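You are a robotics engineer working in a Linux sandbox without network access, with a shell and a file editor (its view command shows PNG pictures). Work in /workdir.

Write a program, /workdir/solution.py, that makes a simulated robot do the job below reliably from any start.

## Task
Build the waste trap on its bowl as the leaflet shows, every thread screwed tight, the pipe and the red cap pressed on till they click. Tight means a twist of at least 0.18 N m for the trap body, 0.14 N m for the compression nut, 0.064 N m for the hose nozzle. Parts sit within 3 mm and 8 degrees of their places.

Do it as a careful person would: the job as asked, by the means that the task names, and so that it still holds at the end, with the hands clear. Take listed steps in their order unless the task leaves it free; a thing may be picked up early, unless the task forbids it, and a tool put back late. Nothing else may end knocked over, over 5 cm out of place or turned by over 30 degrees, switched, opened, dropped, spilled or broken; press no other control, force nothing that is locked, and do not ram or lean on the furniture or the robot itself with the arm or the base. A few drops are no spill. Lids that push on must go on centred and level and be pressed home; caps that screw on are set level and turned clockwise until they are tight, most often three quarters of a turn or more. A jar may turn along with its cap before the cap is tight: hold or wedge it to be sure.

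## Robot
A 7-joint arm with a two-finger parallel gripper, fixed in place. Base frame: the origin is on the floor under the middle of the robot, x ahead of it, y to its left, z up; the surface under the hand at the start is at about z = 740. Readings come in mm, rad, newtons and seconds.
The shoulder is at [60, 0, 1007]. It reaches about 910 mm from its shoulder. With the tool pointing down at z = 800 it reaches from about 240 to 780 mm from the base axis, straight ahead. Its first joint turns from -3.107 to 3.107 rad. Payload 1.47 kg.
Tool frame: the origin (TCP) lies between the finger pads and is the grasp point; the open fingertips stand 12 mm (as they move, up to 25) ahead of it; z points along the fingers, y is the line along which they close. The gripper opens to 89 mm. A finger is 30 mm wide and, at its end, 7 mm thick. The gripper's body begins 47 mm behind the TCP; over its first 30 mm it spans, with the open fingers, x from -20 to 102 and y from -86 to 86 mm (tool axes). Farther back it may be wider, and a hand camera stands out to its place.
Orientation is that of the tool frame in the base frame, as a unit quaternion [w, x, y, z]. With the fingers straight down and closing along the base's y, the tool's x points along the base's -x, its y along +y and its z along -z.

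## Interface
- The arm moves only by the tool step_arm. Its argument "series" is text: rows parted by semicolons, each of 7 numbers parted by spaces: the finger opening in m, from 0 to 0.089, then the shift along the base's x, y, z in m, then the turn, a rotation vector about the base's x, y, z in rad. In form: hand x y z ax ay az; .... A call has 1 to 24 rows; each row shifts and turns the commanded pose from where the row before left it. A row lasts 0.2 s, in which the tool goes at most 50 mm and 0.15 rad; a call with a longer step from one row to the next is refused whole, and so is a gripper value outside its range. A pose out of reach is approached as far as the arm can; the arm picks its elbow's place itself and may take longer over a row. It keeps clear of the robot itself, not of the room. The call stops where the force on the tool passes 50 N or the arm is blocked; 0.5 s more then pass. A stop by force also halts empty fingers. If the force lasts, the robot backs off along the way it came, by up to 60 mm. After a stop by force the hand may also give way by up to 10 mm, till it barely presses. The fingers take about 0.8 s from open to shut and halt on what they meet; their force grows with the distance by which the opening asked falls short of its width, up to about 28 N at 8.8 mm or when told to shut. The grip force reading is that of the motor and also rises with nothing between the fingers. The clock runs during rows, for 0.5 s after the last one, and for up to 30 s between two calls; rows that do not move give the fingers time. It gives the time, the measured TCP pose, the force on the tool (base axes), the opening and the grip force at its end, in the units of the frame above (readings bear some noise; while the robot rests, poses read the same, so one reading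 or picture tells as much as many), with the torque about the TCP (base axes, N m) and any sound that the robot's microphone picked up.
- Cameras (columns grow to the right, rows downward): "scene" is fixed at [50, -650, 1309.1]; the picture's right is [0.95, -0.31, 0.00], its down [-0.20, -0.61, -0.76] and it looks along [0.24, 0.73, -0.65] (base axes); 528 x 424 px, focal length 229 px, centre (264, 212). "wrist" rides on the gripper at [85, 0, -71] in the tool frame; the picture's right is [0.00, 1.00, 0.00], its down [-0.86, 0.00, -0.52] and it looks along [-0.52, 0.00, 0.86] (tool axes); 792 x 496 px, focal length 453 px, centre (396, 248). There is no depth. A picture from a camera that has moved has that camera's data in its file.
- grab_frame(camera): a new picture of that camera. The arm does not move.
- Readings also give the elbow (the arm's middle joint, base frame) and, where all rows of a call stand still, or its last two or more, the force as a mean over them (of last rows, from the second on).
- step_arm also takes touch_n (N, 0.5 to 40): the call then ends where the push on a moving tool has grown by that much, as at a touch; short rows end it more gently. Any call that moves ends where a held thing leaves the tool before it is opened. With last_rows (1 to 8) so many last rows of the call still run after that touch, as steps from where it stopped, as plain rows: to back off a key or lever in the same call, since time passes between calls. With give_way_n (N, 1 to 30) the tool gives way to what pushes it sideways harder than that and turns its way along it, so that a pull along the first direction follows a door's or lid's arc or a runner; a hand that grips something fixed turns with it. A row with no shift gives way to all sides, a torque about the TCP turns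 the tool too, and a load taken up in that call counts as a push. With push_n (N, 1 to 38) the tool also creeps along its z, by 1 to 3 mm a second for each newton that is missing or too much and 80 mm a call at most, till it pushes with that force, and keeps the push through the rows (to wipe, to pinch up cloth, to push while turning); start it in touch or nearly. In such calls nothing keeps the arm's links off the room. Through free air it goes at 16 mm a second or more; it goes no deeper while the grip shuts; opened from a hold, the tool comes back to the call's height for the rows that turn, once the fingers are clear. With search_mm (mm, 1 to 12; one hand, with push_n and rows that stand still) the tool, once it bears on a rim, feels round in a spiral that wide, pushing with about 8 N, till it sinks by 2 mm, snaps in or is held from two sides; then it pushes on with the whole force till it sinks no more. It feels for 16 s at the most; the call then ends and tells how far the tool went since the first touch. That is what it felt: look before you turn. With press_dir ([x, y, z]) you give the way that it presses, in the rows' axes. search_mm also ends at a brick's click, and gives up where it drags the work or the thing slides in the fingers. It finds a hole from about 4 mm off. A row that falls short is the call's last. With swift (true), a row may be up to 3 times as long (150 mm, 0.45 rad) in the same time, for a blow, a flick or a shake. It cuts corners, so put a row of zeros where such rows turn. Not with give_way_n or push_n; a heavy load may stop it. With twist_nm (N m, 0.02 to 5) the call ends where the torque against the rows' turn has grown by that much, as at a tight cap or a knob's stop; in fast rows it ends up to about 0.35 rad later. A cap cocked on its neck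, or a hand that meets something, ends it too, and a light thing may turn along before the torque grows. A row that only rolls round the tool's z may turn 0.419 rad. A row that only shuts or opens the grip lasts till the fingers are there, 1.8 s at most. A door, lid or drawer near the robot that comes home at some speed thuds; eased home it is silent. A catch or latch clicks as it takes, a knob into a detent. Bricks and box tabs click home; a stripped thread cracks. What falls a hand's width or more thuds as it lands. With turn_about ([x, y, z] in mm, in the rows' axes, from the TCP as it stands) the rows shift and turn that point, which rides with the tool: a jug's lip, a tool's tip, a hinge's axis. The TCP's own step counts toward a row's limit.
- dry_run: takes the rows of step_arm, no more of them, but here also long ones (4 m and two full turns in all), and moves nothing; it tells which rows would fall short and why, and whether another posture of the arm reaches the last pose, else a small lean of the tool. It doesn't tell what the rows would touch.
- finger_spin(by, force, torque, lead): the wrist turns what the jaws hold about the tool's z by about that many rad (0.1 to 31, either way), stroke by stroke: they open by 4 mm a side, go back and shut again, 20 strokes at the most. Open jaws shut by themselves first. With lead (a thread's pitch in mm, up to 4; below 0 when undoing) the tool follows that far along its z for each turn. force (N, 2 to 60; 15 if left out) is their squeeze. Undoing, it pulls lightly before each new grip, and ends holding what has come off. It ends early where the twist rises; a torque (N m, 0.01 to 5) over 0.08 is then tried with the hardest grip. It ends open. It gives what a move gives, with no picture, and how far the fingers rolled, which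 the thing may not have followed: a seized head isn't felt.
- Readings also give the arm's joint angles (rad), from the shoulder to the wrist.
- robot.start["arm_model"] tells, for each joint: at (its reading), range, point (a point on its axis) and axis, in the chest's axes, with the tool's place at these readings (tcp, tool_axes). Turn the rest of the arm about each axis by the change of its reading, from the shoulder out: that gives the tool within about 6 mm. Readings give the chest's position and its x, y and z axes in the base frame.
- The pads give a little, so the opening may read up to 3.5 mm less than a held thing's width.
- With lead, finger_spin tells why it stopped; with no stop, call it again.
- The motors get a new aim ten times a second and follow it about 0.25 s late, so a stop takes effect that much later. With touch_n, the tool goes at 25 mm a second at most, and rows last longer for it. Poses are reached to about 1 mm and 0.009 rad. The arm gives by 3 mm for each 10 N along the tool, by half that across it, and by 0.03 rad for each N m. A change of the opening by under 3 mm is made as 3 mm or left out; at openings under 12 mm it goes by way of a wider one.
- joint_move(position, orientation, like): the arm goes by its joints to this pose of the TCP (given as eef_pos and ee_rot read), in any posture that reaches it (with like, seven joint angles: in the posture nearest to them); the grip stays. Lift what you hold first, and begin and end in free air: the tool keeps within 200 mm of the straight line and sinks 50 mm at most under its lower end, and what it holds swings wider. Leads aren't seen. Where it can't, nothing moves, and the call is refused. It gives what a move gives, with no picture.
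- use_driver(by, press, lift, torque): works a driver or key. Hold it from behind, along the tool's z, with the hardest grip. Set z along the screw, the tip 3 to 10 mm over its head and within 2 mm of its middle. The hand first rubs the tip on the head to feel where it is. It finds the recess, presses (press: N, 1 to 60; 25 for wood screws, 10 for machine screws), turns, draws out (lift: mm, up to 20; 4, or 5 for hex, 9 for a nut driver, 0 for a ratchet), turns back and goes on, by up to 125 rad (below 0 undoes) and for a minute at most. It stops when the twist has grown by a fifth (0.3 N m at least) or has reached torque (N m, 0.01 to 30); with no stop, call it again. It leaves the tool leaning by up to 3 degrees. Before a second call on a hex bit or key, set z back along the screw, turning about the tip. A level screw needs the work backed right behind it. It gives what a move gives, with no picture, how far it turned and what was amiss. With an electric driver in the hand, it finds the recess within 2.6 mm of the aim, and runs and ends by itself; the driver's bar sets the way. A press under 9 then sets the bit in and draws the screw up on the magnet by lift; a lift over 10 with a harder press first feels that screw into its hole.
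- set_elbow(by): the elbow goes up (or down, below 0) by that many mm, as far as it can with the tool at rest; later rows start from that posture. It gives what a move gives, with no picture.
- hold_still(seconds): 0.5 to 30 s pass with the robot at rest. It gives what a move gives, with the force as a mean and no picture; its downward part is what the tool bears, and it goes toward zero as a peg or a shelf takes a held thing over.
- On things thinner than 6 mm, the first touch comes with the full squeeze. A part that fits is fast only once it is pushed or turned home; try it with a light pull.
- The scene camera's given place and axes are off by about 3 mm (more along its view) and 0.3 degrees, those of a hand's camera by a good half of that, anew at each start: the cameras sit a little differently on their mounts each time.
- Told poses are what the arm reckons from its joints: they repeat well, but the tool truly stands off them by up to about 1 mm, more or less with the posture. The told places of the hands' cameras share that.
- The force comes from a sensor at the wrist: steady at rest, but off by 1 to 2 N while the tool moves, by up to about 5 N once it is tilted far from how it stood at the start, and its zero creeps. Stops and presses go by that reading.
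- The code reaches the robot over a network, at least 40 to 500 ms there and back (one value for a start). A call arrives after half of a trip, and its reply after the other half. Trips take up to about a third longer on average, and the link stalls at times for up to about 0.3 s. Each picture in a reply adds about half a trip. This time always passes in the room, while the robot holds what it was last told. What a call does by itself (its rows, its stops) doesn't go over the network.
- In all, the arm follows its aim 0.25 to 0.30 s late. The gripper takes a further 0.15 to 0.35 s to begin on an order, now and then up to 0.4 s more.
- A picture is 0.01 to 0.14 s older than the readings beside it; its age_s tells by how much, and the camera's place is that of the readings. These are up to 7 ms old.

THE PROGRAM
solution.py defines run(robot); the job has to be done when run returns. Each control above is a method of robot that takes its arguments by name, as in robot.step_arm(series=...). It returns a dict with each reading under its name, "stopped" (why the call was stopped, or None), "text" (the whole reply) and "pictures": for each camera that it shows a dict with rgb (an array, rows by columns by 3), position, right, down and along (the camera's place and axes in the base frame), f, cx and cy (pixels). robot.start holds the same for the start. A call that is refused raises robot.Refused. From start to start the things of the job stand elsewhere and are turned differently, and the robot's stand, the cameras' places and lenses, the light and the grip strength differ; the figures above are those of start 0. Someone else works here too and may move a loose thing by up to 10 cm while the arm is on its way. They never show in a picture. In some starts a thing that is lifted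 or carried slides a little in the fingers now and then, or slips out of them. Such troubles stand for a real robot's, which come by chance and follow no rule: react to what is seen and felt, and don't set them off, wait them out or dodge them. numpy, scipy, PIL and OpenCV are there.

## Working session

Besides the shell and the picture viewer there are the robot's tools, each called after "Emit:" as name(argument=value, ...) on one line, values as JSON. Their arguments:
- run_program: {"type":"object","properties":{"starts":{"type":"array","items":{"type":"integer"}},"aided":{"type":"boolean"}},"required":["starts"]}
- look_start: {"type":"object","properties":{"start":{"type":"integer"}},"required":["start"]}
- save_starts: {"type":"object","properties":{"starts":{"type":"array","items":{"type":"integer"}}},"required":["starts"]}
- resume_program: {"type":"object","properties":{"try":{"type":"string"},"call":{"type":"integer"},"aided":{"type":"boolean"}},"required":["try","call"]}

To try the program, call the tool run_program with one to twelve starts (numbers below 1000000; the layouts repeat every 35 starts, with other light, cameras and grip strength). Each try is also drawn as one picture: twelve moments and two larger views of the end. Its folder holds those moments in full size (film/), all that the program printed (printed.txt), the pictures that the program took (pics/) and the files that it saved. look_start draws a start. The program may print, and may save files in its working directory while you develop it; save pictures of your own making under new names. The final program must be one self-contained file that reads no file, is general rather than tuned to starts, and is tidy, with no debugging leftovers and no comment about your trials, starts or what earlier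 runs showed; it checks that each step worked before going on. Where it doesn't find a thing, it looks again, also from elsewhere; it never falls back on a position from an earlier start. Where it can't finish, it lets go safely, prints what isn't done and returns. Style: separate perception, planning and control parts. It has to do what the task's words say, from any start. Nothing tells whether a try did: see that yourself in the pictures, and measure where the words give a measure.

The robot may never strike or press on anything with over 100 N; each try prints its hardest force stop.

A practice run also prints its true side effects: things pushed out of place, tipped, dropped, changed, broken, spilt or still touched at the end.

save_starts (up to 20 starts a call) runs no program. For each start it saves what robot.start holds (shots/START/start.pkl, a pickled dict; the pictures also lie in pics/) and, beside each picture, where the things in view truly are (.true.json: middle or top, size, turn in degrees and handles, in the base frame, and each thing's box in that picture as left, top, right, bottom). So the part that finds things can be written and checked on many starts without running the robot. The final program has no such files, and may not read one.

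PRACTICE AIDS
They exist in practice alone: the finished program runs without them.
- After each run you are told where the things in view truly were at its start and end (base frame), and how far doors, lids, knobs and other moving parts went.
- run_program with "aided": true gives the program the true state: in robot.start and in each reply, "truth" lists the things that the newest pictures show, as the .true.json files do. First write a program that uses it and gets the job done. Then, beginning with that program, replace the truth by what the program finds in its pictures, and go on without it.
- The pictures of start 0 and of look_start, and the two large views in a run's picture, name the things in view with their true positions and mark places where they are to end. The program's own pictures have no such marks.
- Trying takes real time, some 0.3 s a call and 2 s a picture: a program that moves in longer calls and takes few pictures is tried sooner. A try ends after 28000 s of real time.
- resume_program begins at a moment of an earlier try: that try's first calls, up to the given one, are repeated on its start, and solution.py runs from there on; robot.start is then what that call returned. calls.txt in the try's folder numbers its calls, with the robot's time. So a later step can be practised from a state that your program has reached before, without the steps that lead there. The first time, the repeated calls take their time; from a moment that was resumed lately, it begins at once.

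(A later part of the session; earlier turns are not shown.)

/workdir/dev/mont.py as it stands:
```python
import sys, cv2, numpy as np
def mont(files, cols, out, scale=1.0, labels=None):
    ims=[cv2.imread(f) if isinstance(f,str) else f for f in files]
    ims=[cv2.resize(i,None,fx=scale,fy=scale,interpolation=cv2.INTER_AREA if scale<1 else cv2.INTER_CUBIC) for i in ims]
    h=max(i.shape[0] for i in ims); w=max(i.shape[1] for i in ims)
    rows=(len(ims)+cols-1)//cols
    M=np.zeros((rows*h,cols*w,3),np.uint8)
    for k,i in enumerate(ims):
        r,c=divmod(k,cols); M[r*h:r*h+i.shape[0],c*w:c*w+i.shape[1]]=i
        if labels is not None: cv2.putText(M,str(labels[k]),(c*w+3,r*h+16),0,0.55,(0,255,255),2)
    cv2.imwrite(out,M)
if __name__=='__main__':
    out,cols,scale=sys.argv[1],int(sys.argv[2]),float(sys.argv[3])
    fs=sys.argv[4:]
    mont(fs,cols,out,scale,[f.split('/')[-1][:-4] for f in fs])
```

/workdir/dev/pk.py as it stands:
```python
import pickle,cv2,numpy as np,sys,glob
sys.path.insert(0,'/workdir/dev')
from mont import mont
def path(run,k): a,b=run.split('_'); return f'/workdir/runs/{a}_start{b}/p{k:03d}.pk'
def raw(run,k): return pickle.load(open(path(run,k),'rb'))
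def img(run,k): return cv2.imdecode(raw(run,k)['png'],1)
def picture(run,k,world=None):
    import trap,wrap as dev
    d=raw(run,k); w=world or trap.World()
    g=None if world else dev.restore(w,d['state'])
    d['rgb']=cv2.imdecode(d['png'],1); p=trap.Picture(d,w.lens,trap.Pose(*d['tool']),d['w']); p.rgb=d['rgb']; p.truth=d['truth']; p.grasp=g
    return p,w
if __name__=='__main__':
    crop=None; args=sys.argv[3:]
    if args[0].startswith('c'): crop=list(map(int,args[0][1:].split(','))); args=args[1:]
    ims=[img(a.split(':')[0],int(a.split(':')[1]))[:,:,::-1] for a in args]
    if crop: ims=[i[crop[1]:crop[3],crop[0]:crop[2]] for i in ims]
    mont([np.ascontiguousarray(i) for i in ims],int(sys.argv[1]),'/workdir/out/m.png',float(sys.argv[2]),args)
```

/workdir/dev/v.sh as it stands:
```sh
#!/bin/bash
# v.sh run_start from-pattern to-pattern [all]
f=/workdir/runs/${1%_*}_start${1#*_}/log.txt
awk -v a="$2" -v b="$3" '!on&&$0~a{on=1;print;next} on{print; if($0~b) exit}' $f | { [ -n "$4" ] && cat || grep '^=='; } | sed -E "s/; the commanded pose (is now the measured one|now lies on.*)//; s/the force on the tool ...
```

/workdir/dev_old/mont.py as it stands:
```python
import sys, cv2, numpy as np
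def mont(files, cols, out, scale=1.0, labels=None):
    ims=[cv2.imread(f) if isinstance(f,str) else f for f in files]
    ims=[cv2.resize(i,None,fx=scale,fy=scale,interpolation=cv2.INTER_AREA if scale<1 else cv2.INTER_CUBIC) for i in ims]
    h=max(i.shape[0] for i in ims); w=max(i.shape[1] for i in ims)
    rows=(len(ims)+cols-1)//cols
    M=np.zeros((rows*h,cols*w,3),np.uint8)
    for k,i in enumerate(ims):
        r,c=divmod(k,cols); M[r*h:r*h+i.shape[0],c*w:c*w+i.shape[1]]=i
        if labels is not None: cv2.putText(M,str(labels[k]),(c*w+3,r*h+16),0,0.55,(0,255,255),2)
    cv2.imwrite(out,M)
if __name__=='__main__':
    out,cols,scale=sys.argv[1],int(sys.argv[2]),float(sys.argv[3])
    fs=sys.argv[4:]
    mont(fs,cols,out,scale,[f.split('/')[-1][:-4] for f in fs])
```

```bash
cd /workdir && for s in 0 1 2 3 5 6 7 10; do echo "-- $s"; W=200 dev/v.sh 033_$s '======== trap body' '======== comp' | grep -E 'read_hold|set_on ->|read_on_trap|track_stand|tighten|press' | tail -7; done; W=200 dev/v.sh 033_4 '#221 ' '======== comp' | tail -22
```

```text
-- 0
= read_hold() -> <[2.8 -0.2 79. ] t177.3 y170.2> true@0:[468.0, 130.0, 856.0] t2 y-93.0 z[819.0, 893.0]
= track_stand() -> True <[456.1 129.9 739.3] t0.0 y-100.1>true@0:[456.0, 130.0, 770.0] t0 y-100.0 z[740.0, 801.0]
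= set_on -> <[0.1 -1.1 60.2] t0.2 y93.1> 
= press() -> 4.04 
= tighten() -> 0.325 
= track_stand() -> True <[455.5 130. 739.7] t0.0 y-100.3>true@0:[456.0, 130.0, 770.0] t0 y-100.0 z[740.0, 801.0]
= read_on_trap() -> S(<[455.7 130.1 790.3] t0.1 y-6.5> o0.97 s0.54 m1.33) mid[468.6 128.6 825.3] true@0:[469.0, 129.0, 825.0] t0 y-96.0 z[790.0, 860.0] cpu3
-- 1
= read_hold() -> <[0.4 -0.1 79.4] t179.8 y60.0> true@0:[410.0, 397.0, 857.0] t0 y-146.0 z[822.0, 892.0]
= track_stand() -> True <[402.6 407.6 739.4] t0.0 y-148.5>true@0:[403.0, 407.0, 770.0] t0 y-148.0 z[740.0, 801.0]
= set_on -> <[-0. 0.1 59.7] t0.2 y93.0> 
= press() -> 3.22 
= tighten() -> 0.355 
= track_stand() -> True <[402.4 407.3 739.4] t0.0 y-148.5>true@0:[403.0, 407.0, 770.0] t0 y-149.0 z[740.0, 801.0]
= read_on_trap() -> S(<[402.5 407.5 790.2] t0.1 y-60.8> o0.98 s0.49 m1.28) mid[408.9 396.1 825.1] true@0:[409.0, 396.0, 825.0] t0 y-151.0 z[790.0, 860.0] cpu3
-- 2
= read_hold() -> <[0.5 -0. 79. ] t179.9 y-179.8> true@0:[387.0, 535.0, 856.0] t0 y21.0 z[821.0, 891.0]
= track_stand() -> True <[391.3 522.2 739.8] t0.0 y17.9>true@0:[391.0, 522.0, 770.0] t0 y18.0 z[740.0, 801.0]
= set_on -> <[0.2 -0.6 60.6] t0.2 y93.0> 
= press() -> 3.74 
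= tighten() -> 0.525 
= track_stand() -> True <[391.7 521.7 739.5] t0.0 y18.2>true@0:[391.0, 522.0, 770.0] t0 y18.0 z[740.0, 801.0]
= read_on_trap() -> S(<[391.5 522. 790.4] t0.1 y108.5> o0.99 s0.53 m1.33) mid[387.4 534.4 825.4] true@0:[387.0, 534.0, 825.0] t0 y19.0 z[790.0, 860.0] cpu3
-- 3
= read_hold() -> <[0. -0.4 78.5] t179.8 y-168.4> true@0:[369.0, 463.0, 857.0] t0 y141.0 z[822.0, 892.0]
= track_stand() -> True <[376.5 474. 739.2] t0.0 y138.4>true@0:[376.0, 473.0, 770.0] t0 y138.0 z[740.0, 801.0]
= set_on -> <[0.1 -0.2 60.4] t0.1 y92.8> 
= press() -> 4.98 
= tighten() -> 0.315 
= track_stand() -> True <[376.5 473.6 738.7] t0.0 y138.1>true@0:[376.0, 473.0, 770.0] t0 y138.0 z[740.0, 801.0]
= read_on_trap() -> S(<[376.4 473.4 789.5] t0.0 y-130.2> o0.99 s0.57 m1.41) mid[368. 463.5 824.5] true@0:[368.0, 463.0, 825.0] t0 y140.0 z[790.0, 860.0] cpu3
-- 5
= read_hold() -> <[-0.1 -0. 79.1] t179.8 y-96.5> true@0:[504.0, 379.0, 858.0] t0 y-165.0 z[823.0, 893.0]
= track_stand() -> True <[500.5 391.7 738.9] t0.0 y-168.2>true@0:[501.0, 392.0, 770.0] t0 y-168.0 z[740.0, 801.0]
= set_on -> <[-0.1 0.1 60. ] t0.1 y92.7> 
= press() -> 4.27 
= tighten() -> 0.425 
= track_stand() -> True <[500.6 391.9 739. ] t0.0 y-168.3>true@0:[501.0, 392.0, 770.0] t0 y-168.0 z[740.0, 801.0]
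= read_on_trap() -> S(<[500.7 391.9 789.5] t0.1 y-76.5> o0.99 s0.58 m1.41) mid[503.7 379.2 824.5] true@0:[504.0, 379.0, 825.0] t0 y-167.0 z[790.0, 860.0] cpu3
-- 6
= read_hold() -> <[0.3 -0.5 79.7] t179.9 y82.2> true@0:[503.0, 429.0, 857.0] t0 y-6.0 z[822.0, 892.0]
= track_stand() -> True <[501. 416.6 739.1] t0.0 y-8.5>true@0:[501.0, 417.0, 770.0] t0 y-9.0 z[740.0, 801.0]
= set_on -> <[-0.4 0.1 59.7] t0.3 y93.0> 
= press() -> 4.13 
= tighten() -> 0.385 
= track_stand() -> True <[501.1 416.6 739.1] t0.0 y-8.6>true@0:[501.0, 417.0, 770.0] t0 y-9.0 z[740.0, 801.0]
= read_on_trap() -> S(<[501.3 416.6 789.8] t0.1 y83.1> o0.97 s0.60 m1.44) mid[502.8 429.7 824.8] true@0:[503.0, 430.0, 825.0] t0 y-7.0 z[790.0, 860.0] cpu3
-- 7
= read_hold() -> <[0.4 -0.3 78.4] t179.8 y79.0> true@0:[368.0, 339.0, 857.0] t0 y-146.0 z[822.0, 892.0]
= track_stand() -> True <[361.5 349.7 739.8] t0.0 y-149.3>true@0:[361.0, 350.0, 770.0] t0 y-149.0 z[740.0, 801.0]
= set_on -> <[-0.2 0.1 60.5] t0.1 y93.1> 
= press() -> 3.36 
= tighten() -> 0.31 
= track_stand() -> True <[361.2 349.5 740.6] t0.0 y-149.3>true@0:[361.0, 349.0, 770.0] t0 y-149.0 z[740.0, 801.0]
= read_on_trap() -> S(<[361.1 349.5 791. ] t0.2 y-56.9> o0.97 s0.53 m1.33) mid[368.3 338.5 826. ] true@0:[368.0, 338.0, 825.0] t0 y-147.0 z[790.0, 860.0] cpu3
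-- 10
= read_hold() -> <[-0.3 -0.3 79.1] t179.7 y122.8> true@0:[494.0, 105.0, 857.0] t0 y-64.0 z[822.0, 892.0]
= track_stand() -> True <[482.9 98.9 739.7] t0.0 y-67.0>true@0:[482.0, 99.0, 770.0] t0 y-67.0 z[740.0, 801.0]
= set_on -> <[-0.6 -0.5 59.7] t0.2 y93.4> 
= press() -> 3.44 
= tighten() -> 0.39 
= track_stand() -> True <[482.7 99.1 739.7] t0.0 y-67.3>true@0:[483.0, 99.0, 770.0] t0 y-67.0 z[740.0, 801.0]
= read_on_trap() -> S(<[482.8 98.9 790.4] t0.0 y25.1> o0.99 s0.53 m1.34) mid[494.6 104.5 825.4] true@0:[494.0, 105.0, 825.0] t0 y-65.0 z[790.0, 860.0] cpu3
= inspect(trap body 1.59) #222 t=535
= track_stand() -> True <[270.2 393.5 739. ] t0.0 y-122.7>true@0:[270.0, 394.0, 770.0] t0 y-123.0 z[740.0, 801.0]
= read_on_trap() -> S(<[270.2 393.6 789.7] t0.2 y-49.3> o0.96 s0.48 m1.24) mid[278.8 383.7 824.7] true@0:[279.0, 384.0, 825.0] t0 y-136.0 z[790.0, 860.0]
= inspect -> <[270.2 393.6 789.7] t0.2 y-49.3> 
= screw_home(trap body <[-0. -0.1 50.7] t0.2 y73.4>) #231 t=544
= regrasp(trap body <[-0. -0.1 50.7] t0.2 y73.4>) #231 t=544
= track_stand() -> True <[269.9 393.8 739.5] t0.0 y-122.8>true@0:[270.0, 394.0, 770.0] t0 y-123.0 z[740.0, 801.0]
= close_on() -> None 
= press() -> 5.23 
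= screw(0) #244 t=562
= tighten() -> 0.49 
= screw -> True 
= inspect(trap body 1.57) #250 t=569
= track_stand() -> True <[269.6 393.4 739.3] t0.0 y-122.3>true@0:[270.0, 393.0, 770.0] t0 y-122.0 z[740.0, 801.0]
= read_on_trap() -> S(<[269.5 393.4 789.9] t0.1 y-39.2> o0.96 s0.49 m1.25) mid[279.7 385.2 824.9] true@0:[279.0, 384.0, 825.0] t0 y-135.0 z[790.0, 860.0] cpu3
= inspect -> <[269.5 393.4 789.9] t0.1 y-39.2> 
= ======== washer call 259 cpu 82
```

```bash
cd /workdir && W=190 dev/v.sh 033_4 '======== inlet pipe' '======== hose' | head -90
```

```text
= ======== inlet pipe call 409 cpu 98
= find_loose(inlet pipe) #409 t=838
= search(inlet pipe [pic60 pic61]) -> S(<[499.4 304.5 772.2] t84.9 y-16.4> o0.97 s0.55 m1.19) mid[536.2 340.4 771.4] true@0:[536.0, 340.0, 771.0] t84 y164.0 z[729.0, 812.0] cpu3
= find_loose -> <[499.4 304.5 772.2] t84.9 y-16.4> 
= transfer() -> T(G(w55/69 <[78. 0. 41.5] t110.0 y-93.9>) rest None) 
= pick(G(w55/69 <[78. 0. 41.5] t110.0 y-93.9>)) #418 t=847
= recheck(inlet pipe pic62) -> <[499.2 303.9 772.3] t83.8 y-16.1> mid[535.8 339.9 772.1] true@0:[536.0, 340.0, 771.0] t84 y164.0 z[729.0, 812.0]
= close_on() -> None 
= read_hold() -> <[77.4 -0.1 42.4] t109.7 y-94.0> true@0:[536.0, 341.0, 795.0] t85 y164.0 z[754.0, 837.0]
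= set_on() #431 t=870
= hover() #431 t=870
= carry() -> True 
= read_hold() -> <[76.8 -0. 43. ] t109.6 y-93.9> true@0:[283.0, 415.0, 935.0] t0 y-123.0 z[889.0, 980.0]
= track_stand() -> False <[269.5 393.5 740.6] t0.0 y-122.5>true@0:[270.0, 393.0, 770.0] t0 y-122.0 z[740.0, 801.0]
= find_stand() #435 t=888
= carry() -> True 
= carry() -> True 
= read_stand([pic65 pic66]) -> False <[269.5 393.5 740.6] t0.0 y-122.5>true@0:[270.0, 393.0, 770.0] t0 y-122.0 z[740.0, 801.0]
= carry() -> True 
= carry() -> True 
= read_stand([pic67 pic68]) -> False <[269.5 393.5 740.6] t0.0 y-122.5>true@0:[270.0, 393.0, 770.0] t0 y-122.0 z[740.0, 801.0]
= carry() -> True 
= carry() -> True 
= read_stand([pic69 pic70]) -> False <[269.5 393.5 740.6] t0.0 y-122.5>true@0:[270.0, 393.0, 770.0] t0 y-122.0 z[740.0, 801.0]
= find_stand SETBACK the bowl's stand is not to be seen
= hover SETBACK the bowl's stand is not to be seen
= set_on SETBACK the bowl's stand is not to be seen
= recover() #456 t=1002
= put_down(<[534.7 257.6 779.3] t90.0 y110.2>) #456 t=1002
= carry() -> True 
= read_hold() -> <[77.1 -0.1 43.1] t109.9 y-94.0> true@0:[483.0, 265.0, 805.0] t90 y-70.0 z[767.0, 842.0]
= touch_down() -> -3.78 
= find_loose(inlet pipe) #464 t=1031
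= search(inlet pipe [pic72 pic73]) -> S(<[536. 257. 771.9] t84.4 y111.0> o0.98 s0.55 m1.17) mid[485.2 264.5 771.4] true@0:[485.0, 264.0, 771.0] t84 y-69.0 z[729.0, 812.0] cpu3
= find_loose -> <[536. 257. 771.9] t84.4 y111.0> 
= transfer() -> T(G(w55/69 <[41.5 0. 86.5] t150.0 y-113.4>) rest None) 
= pick(G(w55/69 <[41.5 0. 86.5] t150.0 y-113.4>)) #475 t=1043
= recheck(inlet pipe pic74) -> <[535.7 256.2 771.8] t84.3 y110.8> mid[484.9 263.9 771.5] true@0:[485.0, 264.0, 771.0] t84 y-69.0 z[729.0, 812.0]
= close_on() -> None 
= read_hold() -> <[41.5 0.1 87. ] t150.0 y-113.1> true@0:[485.0, 264.0, 796.0] t84 y-69.0 z[755.0, 837.0]
= set_on() #488 t=1065
= hover() #488 t=1065
= carry() -> True 
= read_hold() -> <[40.6 0.1 87. ] t150.2 y-113.1> true@0:[283.0, 414.0, 936.0] t0 y-122.0 z[890.0, 981.0]
= track_stand() -> True <[270.1 392.7 741.2] t0.0 y-121.5>true@0:[270.0, 393.0, 770.0] t0 y-122.0 z[740.0, 801.0]
= hover -> <[270.1 392.7 831.2] t0.0 y58.5> 
= touch_down() -> -6.62 
= press() -> 0.54 
= set_on -> <[0.1 -0.3 94.8] t0.0 y-179.9> 
= press_home(inlet pipe <[0.1 -0.3 94.8] t0.0 y-179.9>) #510 t=1102
= HEARD ['heard: snap'] #515
= track_stand() -> True <[269.7 394.1 740.9] t0.0 y-122.3>true@0:[270.0, 393.0, 770.0] t0 y-122.0 z[740.0, 801.0]
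= touch_down() -> -1.18 
= press() -> 49 
= inspect(inlet pipe 3.14) #542 t=1142
= track_stand() -> True <[269.9 393.3 740.1] t0.0 y-122.5>true@0:[270.0, 393.0, 770.0] t0 y-122.0 z[740.0, 801.0]
= read_on_trap() -> S(<[269.6 394. 830.3] t0.4 y78.6> o0.91 s0.38 m0.97) mid[274.6 418. 875.5] true@0:[272.0, 418.0, 875.0] t0 y-95.0 z[830.0, 920.0] cpu3
= inspect -> <[269.6 394. 830.3] t0.4 y78.6> 
= recover() #549 t=1150
= inspect(inlet pipe 3.15) #551 t=1156
= track_stand() -> True <[269.8 393.3 739.5] t0.0 y-122.4>true@0:[270.0, 393.0, 770.0] t0 y-122.0 z[740.0, 801.0]
= read_on_trap() -> S(<[268.8 393.8 830.1] t0.6 y79.5> o0.92 s0.37 m0.98) mid[273.7 418. 875.2] true@0:[272.0, 418.0, 875.0] t0 y-95.0 z[830.0, 920.0] cpu3
= inspect -> <[268.8 393.8 830.1] t0.6 y79.5> 
= press_home(inlet pipe <[0.1 -1.1 90.6] t0.6 y-158.0>) #557 t=1162
= regrasp(inlet pipe <[0.1 -1.1 90.6] t0.6 y-158.0> 0.383) #557 t=1162
= track_stand() -> True <[269.8 393.4 739.5] t0.0 y-122.4>true@0:[270.0, 393.0, 770.0] t0 y-122.0 z[740.0, 801.0]
= close_on() -> None 
= track_stand() -> True <[270. 393.9 740.1] t0.0 y-122.4>true@0:[270.0, 393.0, 770.0] t0 y-122.0 z[740.0, 801.0]
= touch_down() -> -0.281 
= press() -> 13.1 
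= press_home SETBACK it did not click
= recover() #584 t=1201
= inspect(inlet pipe 3.15) #586 t=1203
= track_stand() -> True <[269.9 393.2 740.1] t0.0 y-122.2>true@0:[270.0, 393.0, 770.0] t0 y-122.0 z[740.0, 801.0]
= read_on_trap() -> S(<[269.7 393.6 830.2] t0.2 y62.6> o0.98 s0.51 m1.16) mid[281.2 415.4 875.2] true@0:[281.0, 415.0, 875.0] t0 y-117.0 z[830.0, 920.0] cpu3
= inspect -> <[269.7 393.6 830.2] t0.2 y62.6> 
= press_home(inlet pipe <[-0.2 -0.4 90.1] t0.2 y-175.2>) #593 t=1211
= regrasp(inlet pipe <[-0.2 -0.4 90.1] t0.2 y-175.2> 0.0831) #593 t=1211
= track_stand() -> True <[270. 393.9 740.2] t0.0 y-122.4>true@0:[270.0, 393.0, 770.0] t0 y-122.0 z[740.0, 801.0]
= close_on() -> None 
= track_stand() -> True <[269.9 393.7 740.3] t0.0 y-122.5>true@0:[270.0, 393.0, 770.0] t0 y-122.0 z[740.0, 801.0]
= touch_down() -> -0.645 
= press() -> 47 
= inspect(inlet pipe 3.14) #631 t=1264
= track_stand() -> True <[269.6 393. 740. ] t0.0 y-122.9>true@0:[270.0, 393.0, 770.0] t0 y-122.0 z[740.0, 801.0]
= read_on_trap() -> S(<[269.6 393.6 830.1] t0.3 y59.0> o0.98 s0.52 m1.17) mid[282.4 414.6 875.2] true@0:[282.0, 415.0, 875.0] t0 y-121.0 z[830.0, 920.0] cpu4
= inspect -> <[269.6 393.6 830.1] t0.3 y59.0> 
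= ======== hose nozzle call 638 cpu 134
```

```bash
cd /workdir && W=190 dev/v.sh 033_4 '#505 ' '#530 ' 1; python3 dev/pk.py 2 0.75 033_4:64 033_4:65 033_4:66 033_4:68
```

```text
#505 step_1 p=[274.5 385.8 937.6] tl=29.9 j7=-0.77 F=[-1. -0.1 -0.4] w=54.7/0 ff=27.8 ['stops so far: 1']
#506 step_1 p=[274.1 385.8 935.2] tl=29.8 j7=-0.77 F=[-0.4 0. -0.9] w=54.7/0 ff=27.5 ['stops so far: 1']
#507 step_1 p=[274.2 385.9 933. ] tl=29.8 j7=-0.77 F=[-0.5 0. -0.6] w=54.7/0 ff=28.2 ['stops so far: 1']
#508 step_1 p=[274. 385.9 931.6] tl=29.8 j7=-0.77 F=[-0.4 -0.1 -0.9] w=54.7/0 ff=27.4 ['stops so far: 1']
= press() -> 0.54 
#509 step_1 p=[274. 385.9 931.7] tl=29.8 j7=-0.77 F=[-0.4 -0. -0.8] w=54.7/0 ff=27.5 ['stops so far: 1']
= set_on -> <[0.1 -0.3 94.8] t0.0 y-179.9> 
= press_home(inlet pipe <[0.1 -0.3 94.8] t0.0 y-179.9>) #510 t=1102
#511 step_1 p=[274. 385.9 931.7] tl=29.8 j7=-0.77 F=[-0.4 -0. -0.5] w=68.0/69 ff=0.1 ['stops so far: 1']
#512 step_3 p=[277.8 381.2 942.1] tl=29.8 j7=-0.77 F=[-0.3 -0.1 -0.4] w=68.0/69 ff=0.0 ['stops so far: 1']
#513 step_2 p=[286.9 365.1 974.8] tl=29.8 j7=-0.80 F=[-0.3 -0.1 -0.4] w=68.0/69 ff=0.1 ['stops so far: 1']
#514 step_1 p=[286.8 365.2 974.7] tl=29.8 j7=-0.80 F=[-0.3 -0.1 -0.5] w=41.9/42 ff=0.0 ['stops so far: 1']
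#515 joint p=[407.2 471. 921.6] tl=40.2 j7=-0.59 F=[0. 0.2 -1.2] w=41.9/42 ff=0.1 ['heard: snap', 'stops so far: 1']
= HEARD ['heard: snap'] #515
#516 joint p=[378.7 576.4 980.6] tl=54.8 j7=-0.38 F=[0.4 -0.1 -1.2] w=41.9/42 ff=0.0 ['stops so far: 1']
#517 joint p=[270.4 392.8 975.2] tl=0.1 j7=0.03 F=[-0.2 0.1 -0.6] w=41.9/42 ff=0.0 ['stops so far: 1']
#518 step_1 p=[270.4 392.8 975.2] tl=0.0 j7=0.03 F=[-0.4 0.1 -0.7] w=41.9/42 ff=0.1 ['stops so far: 1']
= track_stand() -> True <[269.7 394.1 740.9] t0.0 y-122.3>true@0:[270.0, 393.0, 770.0] t0 y-122.0 z[740.0, 801.0]
#520 step_9 tn4 p=[269.7 393.9 949.4] tl=0.0 j7=0.03 F=[-0.4 0. -0.5] w=41.9/42 ff=0.0 ['stops so far: 1']
#521 step_12 tn2 p=[269.6 394. 943.6] tl=0.0 j7=0.03 F=[-0.6 -0.3 0. ] w=41.9/42 ff=0.1 ['stops so far: 1', 'row 10: touch']
= touch_down() -> -1.18 
#522 step_2 p=[269.7 394.1 943.6] tl=0.0 j7=0.03 F=[-0.5 -0. -0.1] w=41.9/42 ff=0.1 ['stops so far: 1']
#523 step_1 p=[269.7 394.1 943.5] tl=0.1 j7=0.03 F=[-1. -0.9 2.9] w=41.9/42 ff=0.2 ['stops so far: 1']
#524 step_1 p=[269.6 394.1 943.5] tl=0.2 j7=0.03 F=[-0.3 -1.3 5.8] w=42.4/42 ff=1.3 ['stops so far: 1']
#525 step_1 p=[269.5 394. 943.4] tl=0.4 j7=0.03 F=[0.3 0.2 8.3] w=42.4/42 ff=0.8 ['stops so far: 1']
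#526 step_1 p=[269.4 394. 943.4] tl=0.4 j7=0.04 F=[0.6 1.9 10.5] w=42.9/42 ff=1.8 ['stops so far: 1']
#527 step_1 p=[270. 393.2 941. ] tl=0.2 j7=0.03 F=[0.4 1.9 9.8] w=52.5/42 ff=4.9 ['stops so far: 1']
#528 step_1 p=[269.3 393.6 943.8] tl=0.4 j7=0.03 F=[-1.4 -0.6 16.9] w=40.0/42 ff=5.9 ['stops so far: 1']
#529 step_1 p=[269.4 393.6 943.7] tl=0.3 j7=0.04 F=[-0.8 0.3 19.3] w=40.0/42 ff=6.3 ['stops so far: 1']
#530 step_1 p=[269.4 393.5 943.7] tl=0.3 j7=0.03 F=[-0.1 0.3 22.4] w=40.0/42 ff=5.8 ['stops so far: 1']
```

View /workdir/out/m.png

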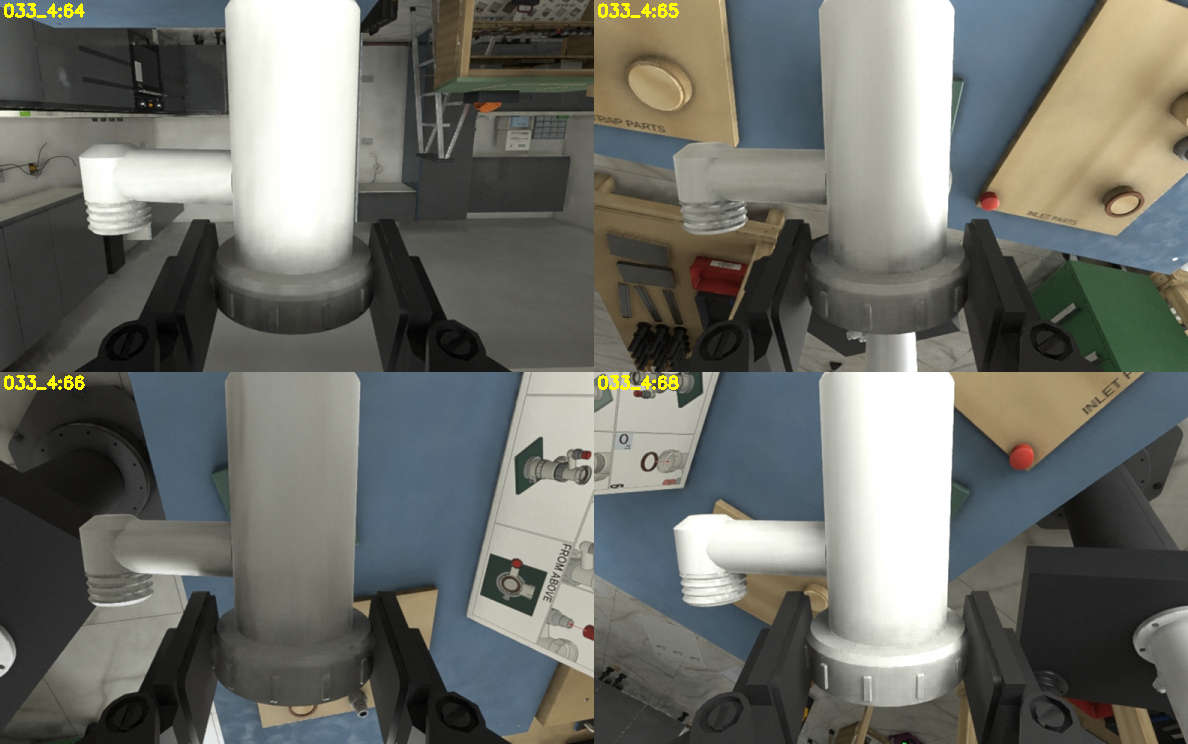

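```bash
cd /workdir && W=220 dev/v.sh 033_9 'survey ->|read_layout' 'no way to grip' 1 | grep -v '^= search' | grep -vE '^#[0-9]+ joint' | head -70
```

```text
= read_layout([pic1 pic2 pic3 pic4 ..] 88.8) -> True cpu4
#38 step_1 p=[139.5 523.3 917.4] tl=10.8 j7=-0.00 F=[0.1 -0.3 0.1] w=88.8/89 ff=0.1 
#43 step_1 p=[108.8 460.6 922.7] tl=9.0 j7=-1.17 F=[0. -0.2 0.1] w=88.8/89 ff=0.0 
= find_loose -> <[132.6 474.4 765.7] t0.0 y8.1> 
= transfer() -> T(G(w10/15 <[0. -21.2 34.8] t158.0 y90.0>) rest None) 
= pick(G(w10/15 <[0. -21.2 34.8] t158.0 y90.0>)) #44 t=74
#45 step_1 p=[108.8 460.6 922.7] tl=9.0 j7=-1.17 F=[0. -0.2 0.1] w=14.8/15 ff=0.0 
#49 step_1 p=[183.1 481.7 836.4] tl=21.9 j7=-0.72 F=[0.1 -0.3 0.2] w=14.8/15 ff=0.1 
= recheck(sealing ring pic14) -> <[132.6 474.9 765.7] t0.0 y8.1> mid[132.8 474.9 767.7] true@0:[132.0, 474.0, 768.0] t0 y-54.0 z[766.0, 770.0]
#51 step_9 tn6 p=[164.4 479.6 797.9] tl=21.9 j7=-0.73 F=[0.1 0. 0.2] w=14.8/15 ff=0.0 
#52 step_15 tn1.5 p=[165. 479.8 793.6] tl=21.8 j7=-0.73 F=[-0.2 0. 0.7] w=14.8/15 ff=0.1 ['row 9: touch']
#53 step_4 p=[169.4 479.7 804.7] tl=21.8 j7=-0.73 F=[0. -0.1 0.3] w=14.8/15 ff=0.0 
#54 step_2 p=[183.5 482.3 839.6] tl=21.9 j7=-0.72 F=[0.1 -0.2 -0.1] w=14.8/15 ff=0.1 
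= close_on SETBACK the fingers missed it
= pick SETBACK the fingers missed it
= recover() #54 t=90
#55 step_4 p=[187.5 482.5 851.3] tl=21.8 j7=-0.71 F=[-0.4 -0.3 0.3] w=14.8/15 ff=0.0 
#56 step_2 p=[198.5 484.1 876.7] tl=21.9 j7=-0.70 F=[0.3 0. 0. ] w=14.8/15 ff=0.1 
= find_loose(sealing ring) #56 t=92
#57 step_1 p=[198.5 484.3 876.8] tl=21.9 j7=-0.70 F=[0.2 0. 0.2] w=88.5/89 ff=0.0 
#61 step_1 p=[140.6 524.2 916.9] tl=11.0 j7=0.01 F=[-0.1 -0. 0.3] w=88.5/89 ff=0.0 
#66 step_1 p=[109.3 460.8 922.4] tl=9.0 j7=-1.18 F=[0.2 0.1 0.2] w=88.5/89 ff=0.1 
= find_loose -> <[132.5 474.5 765.7] t0.0 y6.5> 
= transfer() -> T(G(w10/15 <[0. 21.2 34.8] t158.0 y42.8>) rest None) 
= pick(G(w10/15 <[0. 21.2 34.8] t158.0 y42.8>)) #67 t=103
#68 step_1 p=[109.3 460.8 922.4] tl=9.0 j7=-1.18 F=[0.3 0.1 0.1] w=15.5/15 ff=0.2 
#72 step_1 p=[92.1 506.7 836.5] tl=22.1 j7=0.89 F=[-0.2 -0.1 -0. ] w=15.5/15 ff=0.0 
= recheck(sealing ring pic17) -> <[132.4 474.9 765.8] t0.0 y6.5> mid[132.6 474.9 767.8] true@0:[132.0, 474.0, 768.0] t0 y-54.0 z[766.0, 770.0]
#74 step_9 tn6 p=[107.1 494.5 797.8] tl=22.2 j7=0.90 F=[-0.2 -0.4 0.2] w=15.5/15 ff=0.1 
#75 step_15 tn1.5 p=[106.2 495.5 788.4] tl=22.1 j7=0.90 F=[0.1 0.1 0.3] w=15.5/15 ff=0.0 ['row 15: touch']
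#76 step_1 p=[106.8 495.9 789.5] tl=22.3 j7=0.90 F=[0.5 -0.4 1.7] w=7.2/4 ff=23.0 
= close_on() -> None 
#77 step_4 p=[106.7 495. 803.5] tl=22.1 j7=0.89 F=[0. -0.3 0. ] w=4.5/4 ff=0.1 ['row 4: the held thing left the tool; the commanded pose is ']
#78 step_4 p=[106.7 494.9 803.4] tl=22.1 j7=0.89 F=[-0. -0.1 -0.1] w=4.5/4 ff=0.1 
= pick SETBACK it has left the fingers
= recover() #78 t=126
#79 step_4 p=[103.4 498. 814.6] tl=22.1 j7=0.88 F=[-0.1 -0.3 -0.1] w=4.5/4 ff=0.1 
#80 step_2 p=[94.7 504.8 841.1] tl=22.1 j7=0.88 F=[0.1 -0.3 -0.1] w=4.5/4 ff=0.1 
= find_loose(sealing ring) #80 t=128
#81 step_1 p=[94.5 504.7 841.2] tl=22.1 j7=0.88 F=[0.2 -0.1 0.1] w=88.8/89 ff=0.0 
#85 step_1 p=[139.8 523.8 912.7] tl=10.9 j7=0.02 F=[0.1 -0.1 0.1] w=88.8/89 ff=0.1 
#90 step_1 p=[108.6 460.5 918.8] tl=9.0 j7=-1.16 F=[0.3 0.3 0. ] w=88.8/89 ff=0.1 
= find_loose -> <[133.7 467.3 764.7] t14.2 y-3.1> 
= transfer() -> None 
= recover() #91 t=139
#92 step_3 p=[108.2 459. 930.9] tl=9.0 j7=-1.16 F=[-0.2 -0.1 0.2] w=88.8/89 ff=0.1 
#93 step_2 p=[107.2 454.1 958.1] tl=9.0 j7=-1.17 F=[0.2 0.2 0.1] w=88.8/89 ff=0.0 
= find_loose(sealing ring) #93 t=143
#96 step_1 p=[141.7 516.3 915.4] tl=11.1 j7=0.01 F=[-0.1 0.1 0.2] w=88.8/89 ff=0.0 
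#101 step_1 p=[110.1 452.9 921.1] tl=9.2 j7=-1.16 F=[-0.1 0. 0.1] w=88.8/89 ff=0.1 
= find_loose -> <[133.8 467.3 764.6] t13.4 y-2.6> 
= transfer() -> None 
= recover() #102 t=152
#103 step_3 p=[109.9 451.5 933.3] tl=9.2 j7=-1.16 F=[0.2 0.2 0.2] w=88.8/89 ff=0.0 
#104 step_2 p=[109.3 446.8 960.4] tl=9.2 j7=-1.16 F=[0.2 -0.1 -0.3] w=88.8/89 ff=0.0 
= find_loose(sealing ring) #104 t=155
#107 step_1 p=[141.7 516.7 915.2] tl=10.8 j7=0.01 F=[0.1 -0.5 -0.1] w=88.8/89 ff=0.1 
#112 step_1 p=[110.1 453. 921. ] tl=9.1 j7=-1.17 F=[0.3 0. 0.1] w=88.8/89 ff=0.0 
= find_loose -> <[133.6 467.3 764.8] t13.5 y-1.0> 
= transfer() -> None 
= recover() #113 t=164
#114 step_3 p=[110. 451.1 933.4] tl=9.1 j7=-1.17 F=[0. 0. -0.2] w=88.8/89 ff=0.2 
#115 step_2 p=[109.1 446.9 961.1] tl=9.1 j7=-1.18 F=[0.1 -0.1 0.2] w=88.8/89 ff=0.2 
= find_loose(sealing ring) #115 t=168
#118 step_1 p=[141.8 516.2 915.5] tl=11.0 j7=0.01 F=[0.4 0. 0. ] w=88.8/89 ff=0.1 
#123 step_1 p=[110.3 453.5 920.9] tl=9.2 j7=-1.16 F=[0.1 0. -0.4] w=88.8/89 ff=0.1 
= find_loose -> <[133.7 467.5 765. ] t14.3 y-3.2> 
= transfer() -> None 
= recover() #124 t=176
#125 step_3 p=[110.1 451.2 933.1] tl=9.2 j7=-1.17 F=[0.3 0. -0.1] w=88.8/89 ff=0.0 
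```

```bash
cd /workdir && W=220 dev/v.sh 033_7 'set_on' '#128 ' 1 | grep -v '^= search' | grep -vE '^#[0-9]+ joint' | head -90
```

```text
= set_on() #57 t=113
= hover() #57 t=113
#58 step_17 tn8 p=[394. 339.5 844.5] tl=21.9 j7=-0.92 F=[0. 1. 0.4] w=8.1/4 ff=9.1 
= carry() -> True 
#59 step_1 p=[393.9 339.1 844.4] tl=22.0 j7=-0.91 F=[-0.5 0.5 0.6] w=8.1/4 ff=8.8 
= read_hold() -> <[0.5 -22.3 32.9] t157.5 y106.2> true@0:[361.0, 348.0, 823.0] t2 y-76.0 z[820.0, 826.0]
= track_stand() -> True <[361.1 349.8 739.7] t0.0 y-149.3>true@0:[361.0, 350.0, 770.0] t0 y-149.0 z[740.0, 801.0]
= hover -> <[361.1 349.8 785.7] t0.0 y-29.3> 
#61 step_5 tn3.5 p=[391.6 340.5 830.2] tl=18.4 j7=-0.92 F=[-0.3 1.1 0.7] w=8.1/4 ff=8.7 
#62 step_13 tn1.5 p=[391.7 340.7 824.2] tl=18.4 j7=-0.92 F=[0.1 1. 1. ] w=8.1/4 ff=9.1 ['row 9: touch']
= touch_down() -> -0.685 
#63 step_1 p=[391.7 340.7 824.2] tl=18.4 j7=-0.92 F=[0.2 0.9 0.6] w=21.1/22 ff=0.0 
#64 step_3 p=[394.6 339. 835.4] tl=18.4 j7=-0.91 F=[0.3 0.9 0.5] w=21.1/22 ff=0.1 
#65 step_1 p=[396. 338.6 837.8] tl=18.4 j7=-0.91 F=[0.4 0.8 0.3] w=21.1/22 ff=0.1 
#66 step_1 p=[395.3 338.6 837.8] tl=18.4 j7=-0.91 F=[0.2 1. 0.4] w=4.8/4 ff=0.0 
#67 step_3 p=[399.5 336.5 849.2] tl=18.4 j7=-0.91 F=[0.1 0.6 0.3] w=4.4/4 ff=0.0 
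#68 step_1 p=[402.7 334.8 861.4] tl=18.4 j7=-0.90 F=[-0.2 1.1 0.2] w=4.8/4 ff=0.0 
= set_on -> <[-0.7 -0. 60.3] t4.0 y119.9> 
= press_home(sealing ring <[-0.7 -0. 60.3] t4.0 y119.9>) #68 t=142
#69 step_1 p=[402.9 334.8 861.5] tl=18.4 j7=-0.90 F=[-0.1 1.1 0.2] w=50.0/50 ff=0.1 
#71 step_1 p=[361. 350.1 842.3] tl=0.1 j7=0.07 F=[0.5 -0.1 0.3] w=50.0/50 ff=0.0 
= track_stand() -> True <[361.6 349.9 740.3] t0.0 y-149.3>true@0:[361.0, 350.0, 770.0] t0 y-149.0 z[740.0, 801.0]
#73 step_9 tn4 p=[361.4 349.8 823.6] tl=0.1 j7=0.06 F=[-0.1 -0.2 0.5] w=50.0/50 ff=0.0 ['row 9: touch']
= touch_down() -> 10.4 
#74 step_2 p=[361.7 349.8 823.9] tl=0.1 j7=0.06 F=[-0.1 -0.2 0.6] w=50.0/50 ff=0.0 
#75 step_1 p=[362.4 349.9 822.8] tl=0.1 j7=0.06 F=[0.3 -0.2 2.5] w=50.0/50 ff=0.3 
#76 step_1 p=[361.9 349.4 822.6] tl=0.2 j7=0.06 F=[2.4 0.7 2.4] w=50.3/50 ff=0.7 
#77 step_1 p=[361.8 349.2 822.3] tl=0.1 j7=0.06 F=[1.2 0.9 4.3] w=50.7/50 ff=0.9 
#78 step_1 p=[361.8 349.1 822.1] tl=0.3 j7=0.06 F=[1.9 0.2 5.9] w=50.7/50 ff=1.3 
#79 step_1 p=[361.8 349.2 822.2] tl=0.0 j7=0.06 F=[1.2 0.4 1.7] w=50.7/50 ff=2.0 
= press() -> 5.34 
#80 step_4 p=[361.8 349.1 834.3] tl=0.1 j7=0.06 F=[0.3 0.3 0.5] w=50.0/50 ff=0.0 
#81 step_1 p=[361.7 348.8 852.7] tl=0.1 j7=0.06 F=[0.1 0. 0.3] w=50.0/50 ff=0.1 
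= inspect(sealing ring 0) #81 t=159
#82 step_1 p=[361.8 348.3 852. ] tl=0.1 j7=0.06 F=[0.2 0.2 0.4] w=88.8/89 ff=0.1 
#84 step_1 p=[379.1 370.2 904.6] tl=10.7 j7=-0.00 F=[-0.2 -0.1 -0.4] w=88.8/89 ff=0.1 
#87 step_1 p=[346.9 340. 905.9] tl=9.2 j7=-1.21 F=[-0. -0.1 0.6] w=88.8/89 ff=0.2 
= track_stand() -> True <[361.3 349.8 740.4] t0.0 y-149.4>true@0:[361.0, 350.0, 770.0] t0 y-149.0 z[740.0, 801.0]
= read_on_trap() -> S(<[361.4 349.4 786. ] t2.6 y-149.4> o0.72 s0.39 m0.84) mid[361.3 349.4 788. ] true@0:[361.0, 349.0, 796.0] t14 y-77.0 z[784.0, 807.0]
= inspect -> <[361.4 349.4 786. ] t2.6 y-149.4> 
= ======== trap body call 88 cpu 55
= find_loose(trap body) #88 t=167
#91 step_1 p=[286.4 567.8 944.1] tl=1.1 j7=0.01 F=[0. 0. 0.4] w=88.8/89 ff=0.0 
#95 step_1 p=[322.7 513.3 934.8] tl=16.3 j7=0.87 F=[0.1 0.1 0.7] w=88.8/89 ff=0.2 
= find_loose -> <[267.4 555.6 753.1] t0.0 y-18.7> 
= transfer() -> T(G(w50/64 <[0. -0. 78.9] t180.0 y88.2>) rest None) 
= pick(G(w50/64 <[0. -0. 78.9] t180.0 y88.2>)) #96 t=177
#97 step_1 p=[322.7 513.3 934.8] tl=16.3 j7=0.87 F=[0.1 0.1 0.7] w=64.0/64 ff=0.0 
#101 step_1 p=[267.4 555.7 882.1] tl=0.2 j7=0.00 F=[0.2 0.1 0.4] w=64.0/64 ff=0.0 
= recheck(trap body pic22) -> <[267.4 555.9 753.4] t0.0 y-18.7> mid[279.8 551.7 788.4] true@0:[279.0, 551.0, 787.0] t0 y-109.0 z[752.0, 822.0]
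#103 step_8 tn6 p=[267.6 555.5 842.5] tl=0.2 j7=0.01 F=[0.3 0. 0.5] w=64.0/64 ff=0.1 
#104 step_5 tn4 p=[267.7 555.7 831.6] tl=0.2 j7=0.01 F=[-0.1 0.2 0.5] w=64.0/64 ff=0.0 
#105 step_1 p=[267.7 555.9 832.2] tl=0.2 j7=0.01 F=[-0.2 0.1 0.6] w=50.0/0 ff=28.1 
= close_on() -> None 
#106 step_4 p=[267.4 556. 847.6] tl=0.4 j7=0.01 F=[-0.2 -0.1 -0.2] w=50.0/0 ff=27.3 
#107 step_1 p=[267.4 555.4 857.1] tl=0.2 j7=0.01 F=[0. -0.2 -0.3] w=50.0/0 ff=27.1 
#108 step_1 p=[267.5 555.5 857.2] tl=0.2 j7=0.01 F=[-0.1 -0.2 -0.1] w=50.0/0 ff=28.0 
= read_hold() -> <[-0.2 -0.6 79.2] t179.8 y88.3> true@0:[279.0, 551.0, 812.0] t0 y-109.0 z[777.0, 847.0]
= set_on() #109 t=199
= hover() #109 t=199
#110 step_15 tn8 p=[361.4 349. 903. ] tl=0.1 j7=0.30 F=[-0.2 0.1 -0.3] w=50.0/0 ff=27.9 
= carry() -> True 
#111 step_1 p=[361.4 349.3 902.9] tl=0.1 j7=0.30 F=[-0.2 0.1 -0.3] w=50.0/0 ff=28.0 
= read_hold() -> <[0. -0.4 79. ] t179.8 y88.3> true@0:[368.0, 338.0, 857.0] t0 y-146.0 z[822.0, 893.0]
= track_stand() -> True <[361.6 349.8 739.8] t0.0 y-149.3>true@0:[361.0, 350.0, 770.0] t0 y-149.0 z[740.0, 801.0]
= hover -> <[361.6 349.8 789.8] t0.0 y-56.3> 
#113 step_6 tn5 p=[361.5 349.6 884.8] tl=0.1 j7=0.29 F=[0. 0.2 0.1] w=50.0/0 ff=27.5 
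#114 step_13 tn3 p=[361.8 349.7 884. ] tl=0.2 j7=0.29 F=[0.2 0. 0.7] w=50.0/0 ff=27.8 ['row 4: touch']
= touch_down() -> 4.17 
#115 step_5 p=[361.5 349.6 903.4] tl=0.2 j7=0.30 F=[-0.1 0.2 -0.2] w=50.0/0 ff=28.1 
= hover() #115 t=220
#116 step_5 tn8 p=[361.4 349.4 901.5] tl=0.1 j7=0.30 F=[0.2 0.1 -0.2] w=50.0/0 ff=27.2 
= carry() -> True 
#117 step_1 p=[361.4 349.4 901.6] tl=0.1 j7=0.30 F=[0.2 0.1 -0.2] w=50.0/0 ff=27.5 
= read_hold() -> <[-0.2 -0.5 78.7] t179.9 y88.2> true@0:[368.0, 338.0, 856.0] t0 y-146.0 z[821.0, 892.0]
= track_stand() -> True <[361.4 349.8 739.7] t0.0 y-149.3>true@0:[361.0, 350.0, 770.0] t0 y-149.0 z[740.0, 801.0]
= hover -> <[361.4 349.8 789.7] t0.0 y-56.3> 
#119 step_6 tn5 p=[361.5 349.7 884.6] tl=0.1 j7=0.29 F=[0.2 0.1 -0.2] w=50.0/0 ff=27.8 
#120 step_13 tn3 p=[361.7 349.8 884.2] tl=0.2 j7=0.29 F=[0.3 0. 0.7] w=50.0/0 ff=27.2 ['row 4: touch']
= touch_down() -> 4.72 
#121 step_5 p=[361.8 349.4 901.2] tl=0.1 j7=0.30 F=[-0.2 -0.1 -0.2] w=50.0/0 ff=28.0 
= hover() #121 t=230
#122 step_5 tn8 p=[361.9 349.4 901.3] tl=0.1 j7=0.30 F=[-0.1 0.2 -0.1] w=50.0/0 ff=27.8 
= carry() -> True 
#123 step_1 p=[361.9 349.4 901.3] tl=0.1 j7=0.30 F=[-0.1 0.2 -0.2] w=50.0/0 ff=27.4 
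= read_hold() -> <[-0.2 -0.6 78.7] t179.9 y88.2> true@0:[368.0, 338.0, 856.0] t0 y-146.0 z[821.0, 891.0]
= track_stand() -> True <[361.3 349.8 739.7] t0.0 y-149.3>true@0:[361.0, 350.0, 770.0] t0 y-149.0 z[740.0, 801.0]
= hover -> <[361.4 349.8 789.7] t0.0 y-56.3> 
#125 step_6 tn5 p=[361.8 349.5 884.2] tl=0.1 j7=0.29 F=[0.1 0. -0.1] w=50.0/0 ff=26.9 
#126 step_13 tn3 p=[362. 349.9 884.1] tl=0.2 j7=0.29 F=[0.1 0.2 0.4] w=50.0/0 ff=27.8 ['row 3: touch']
```

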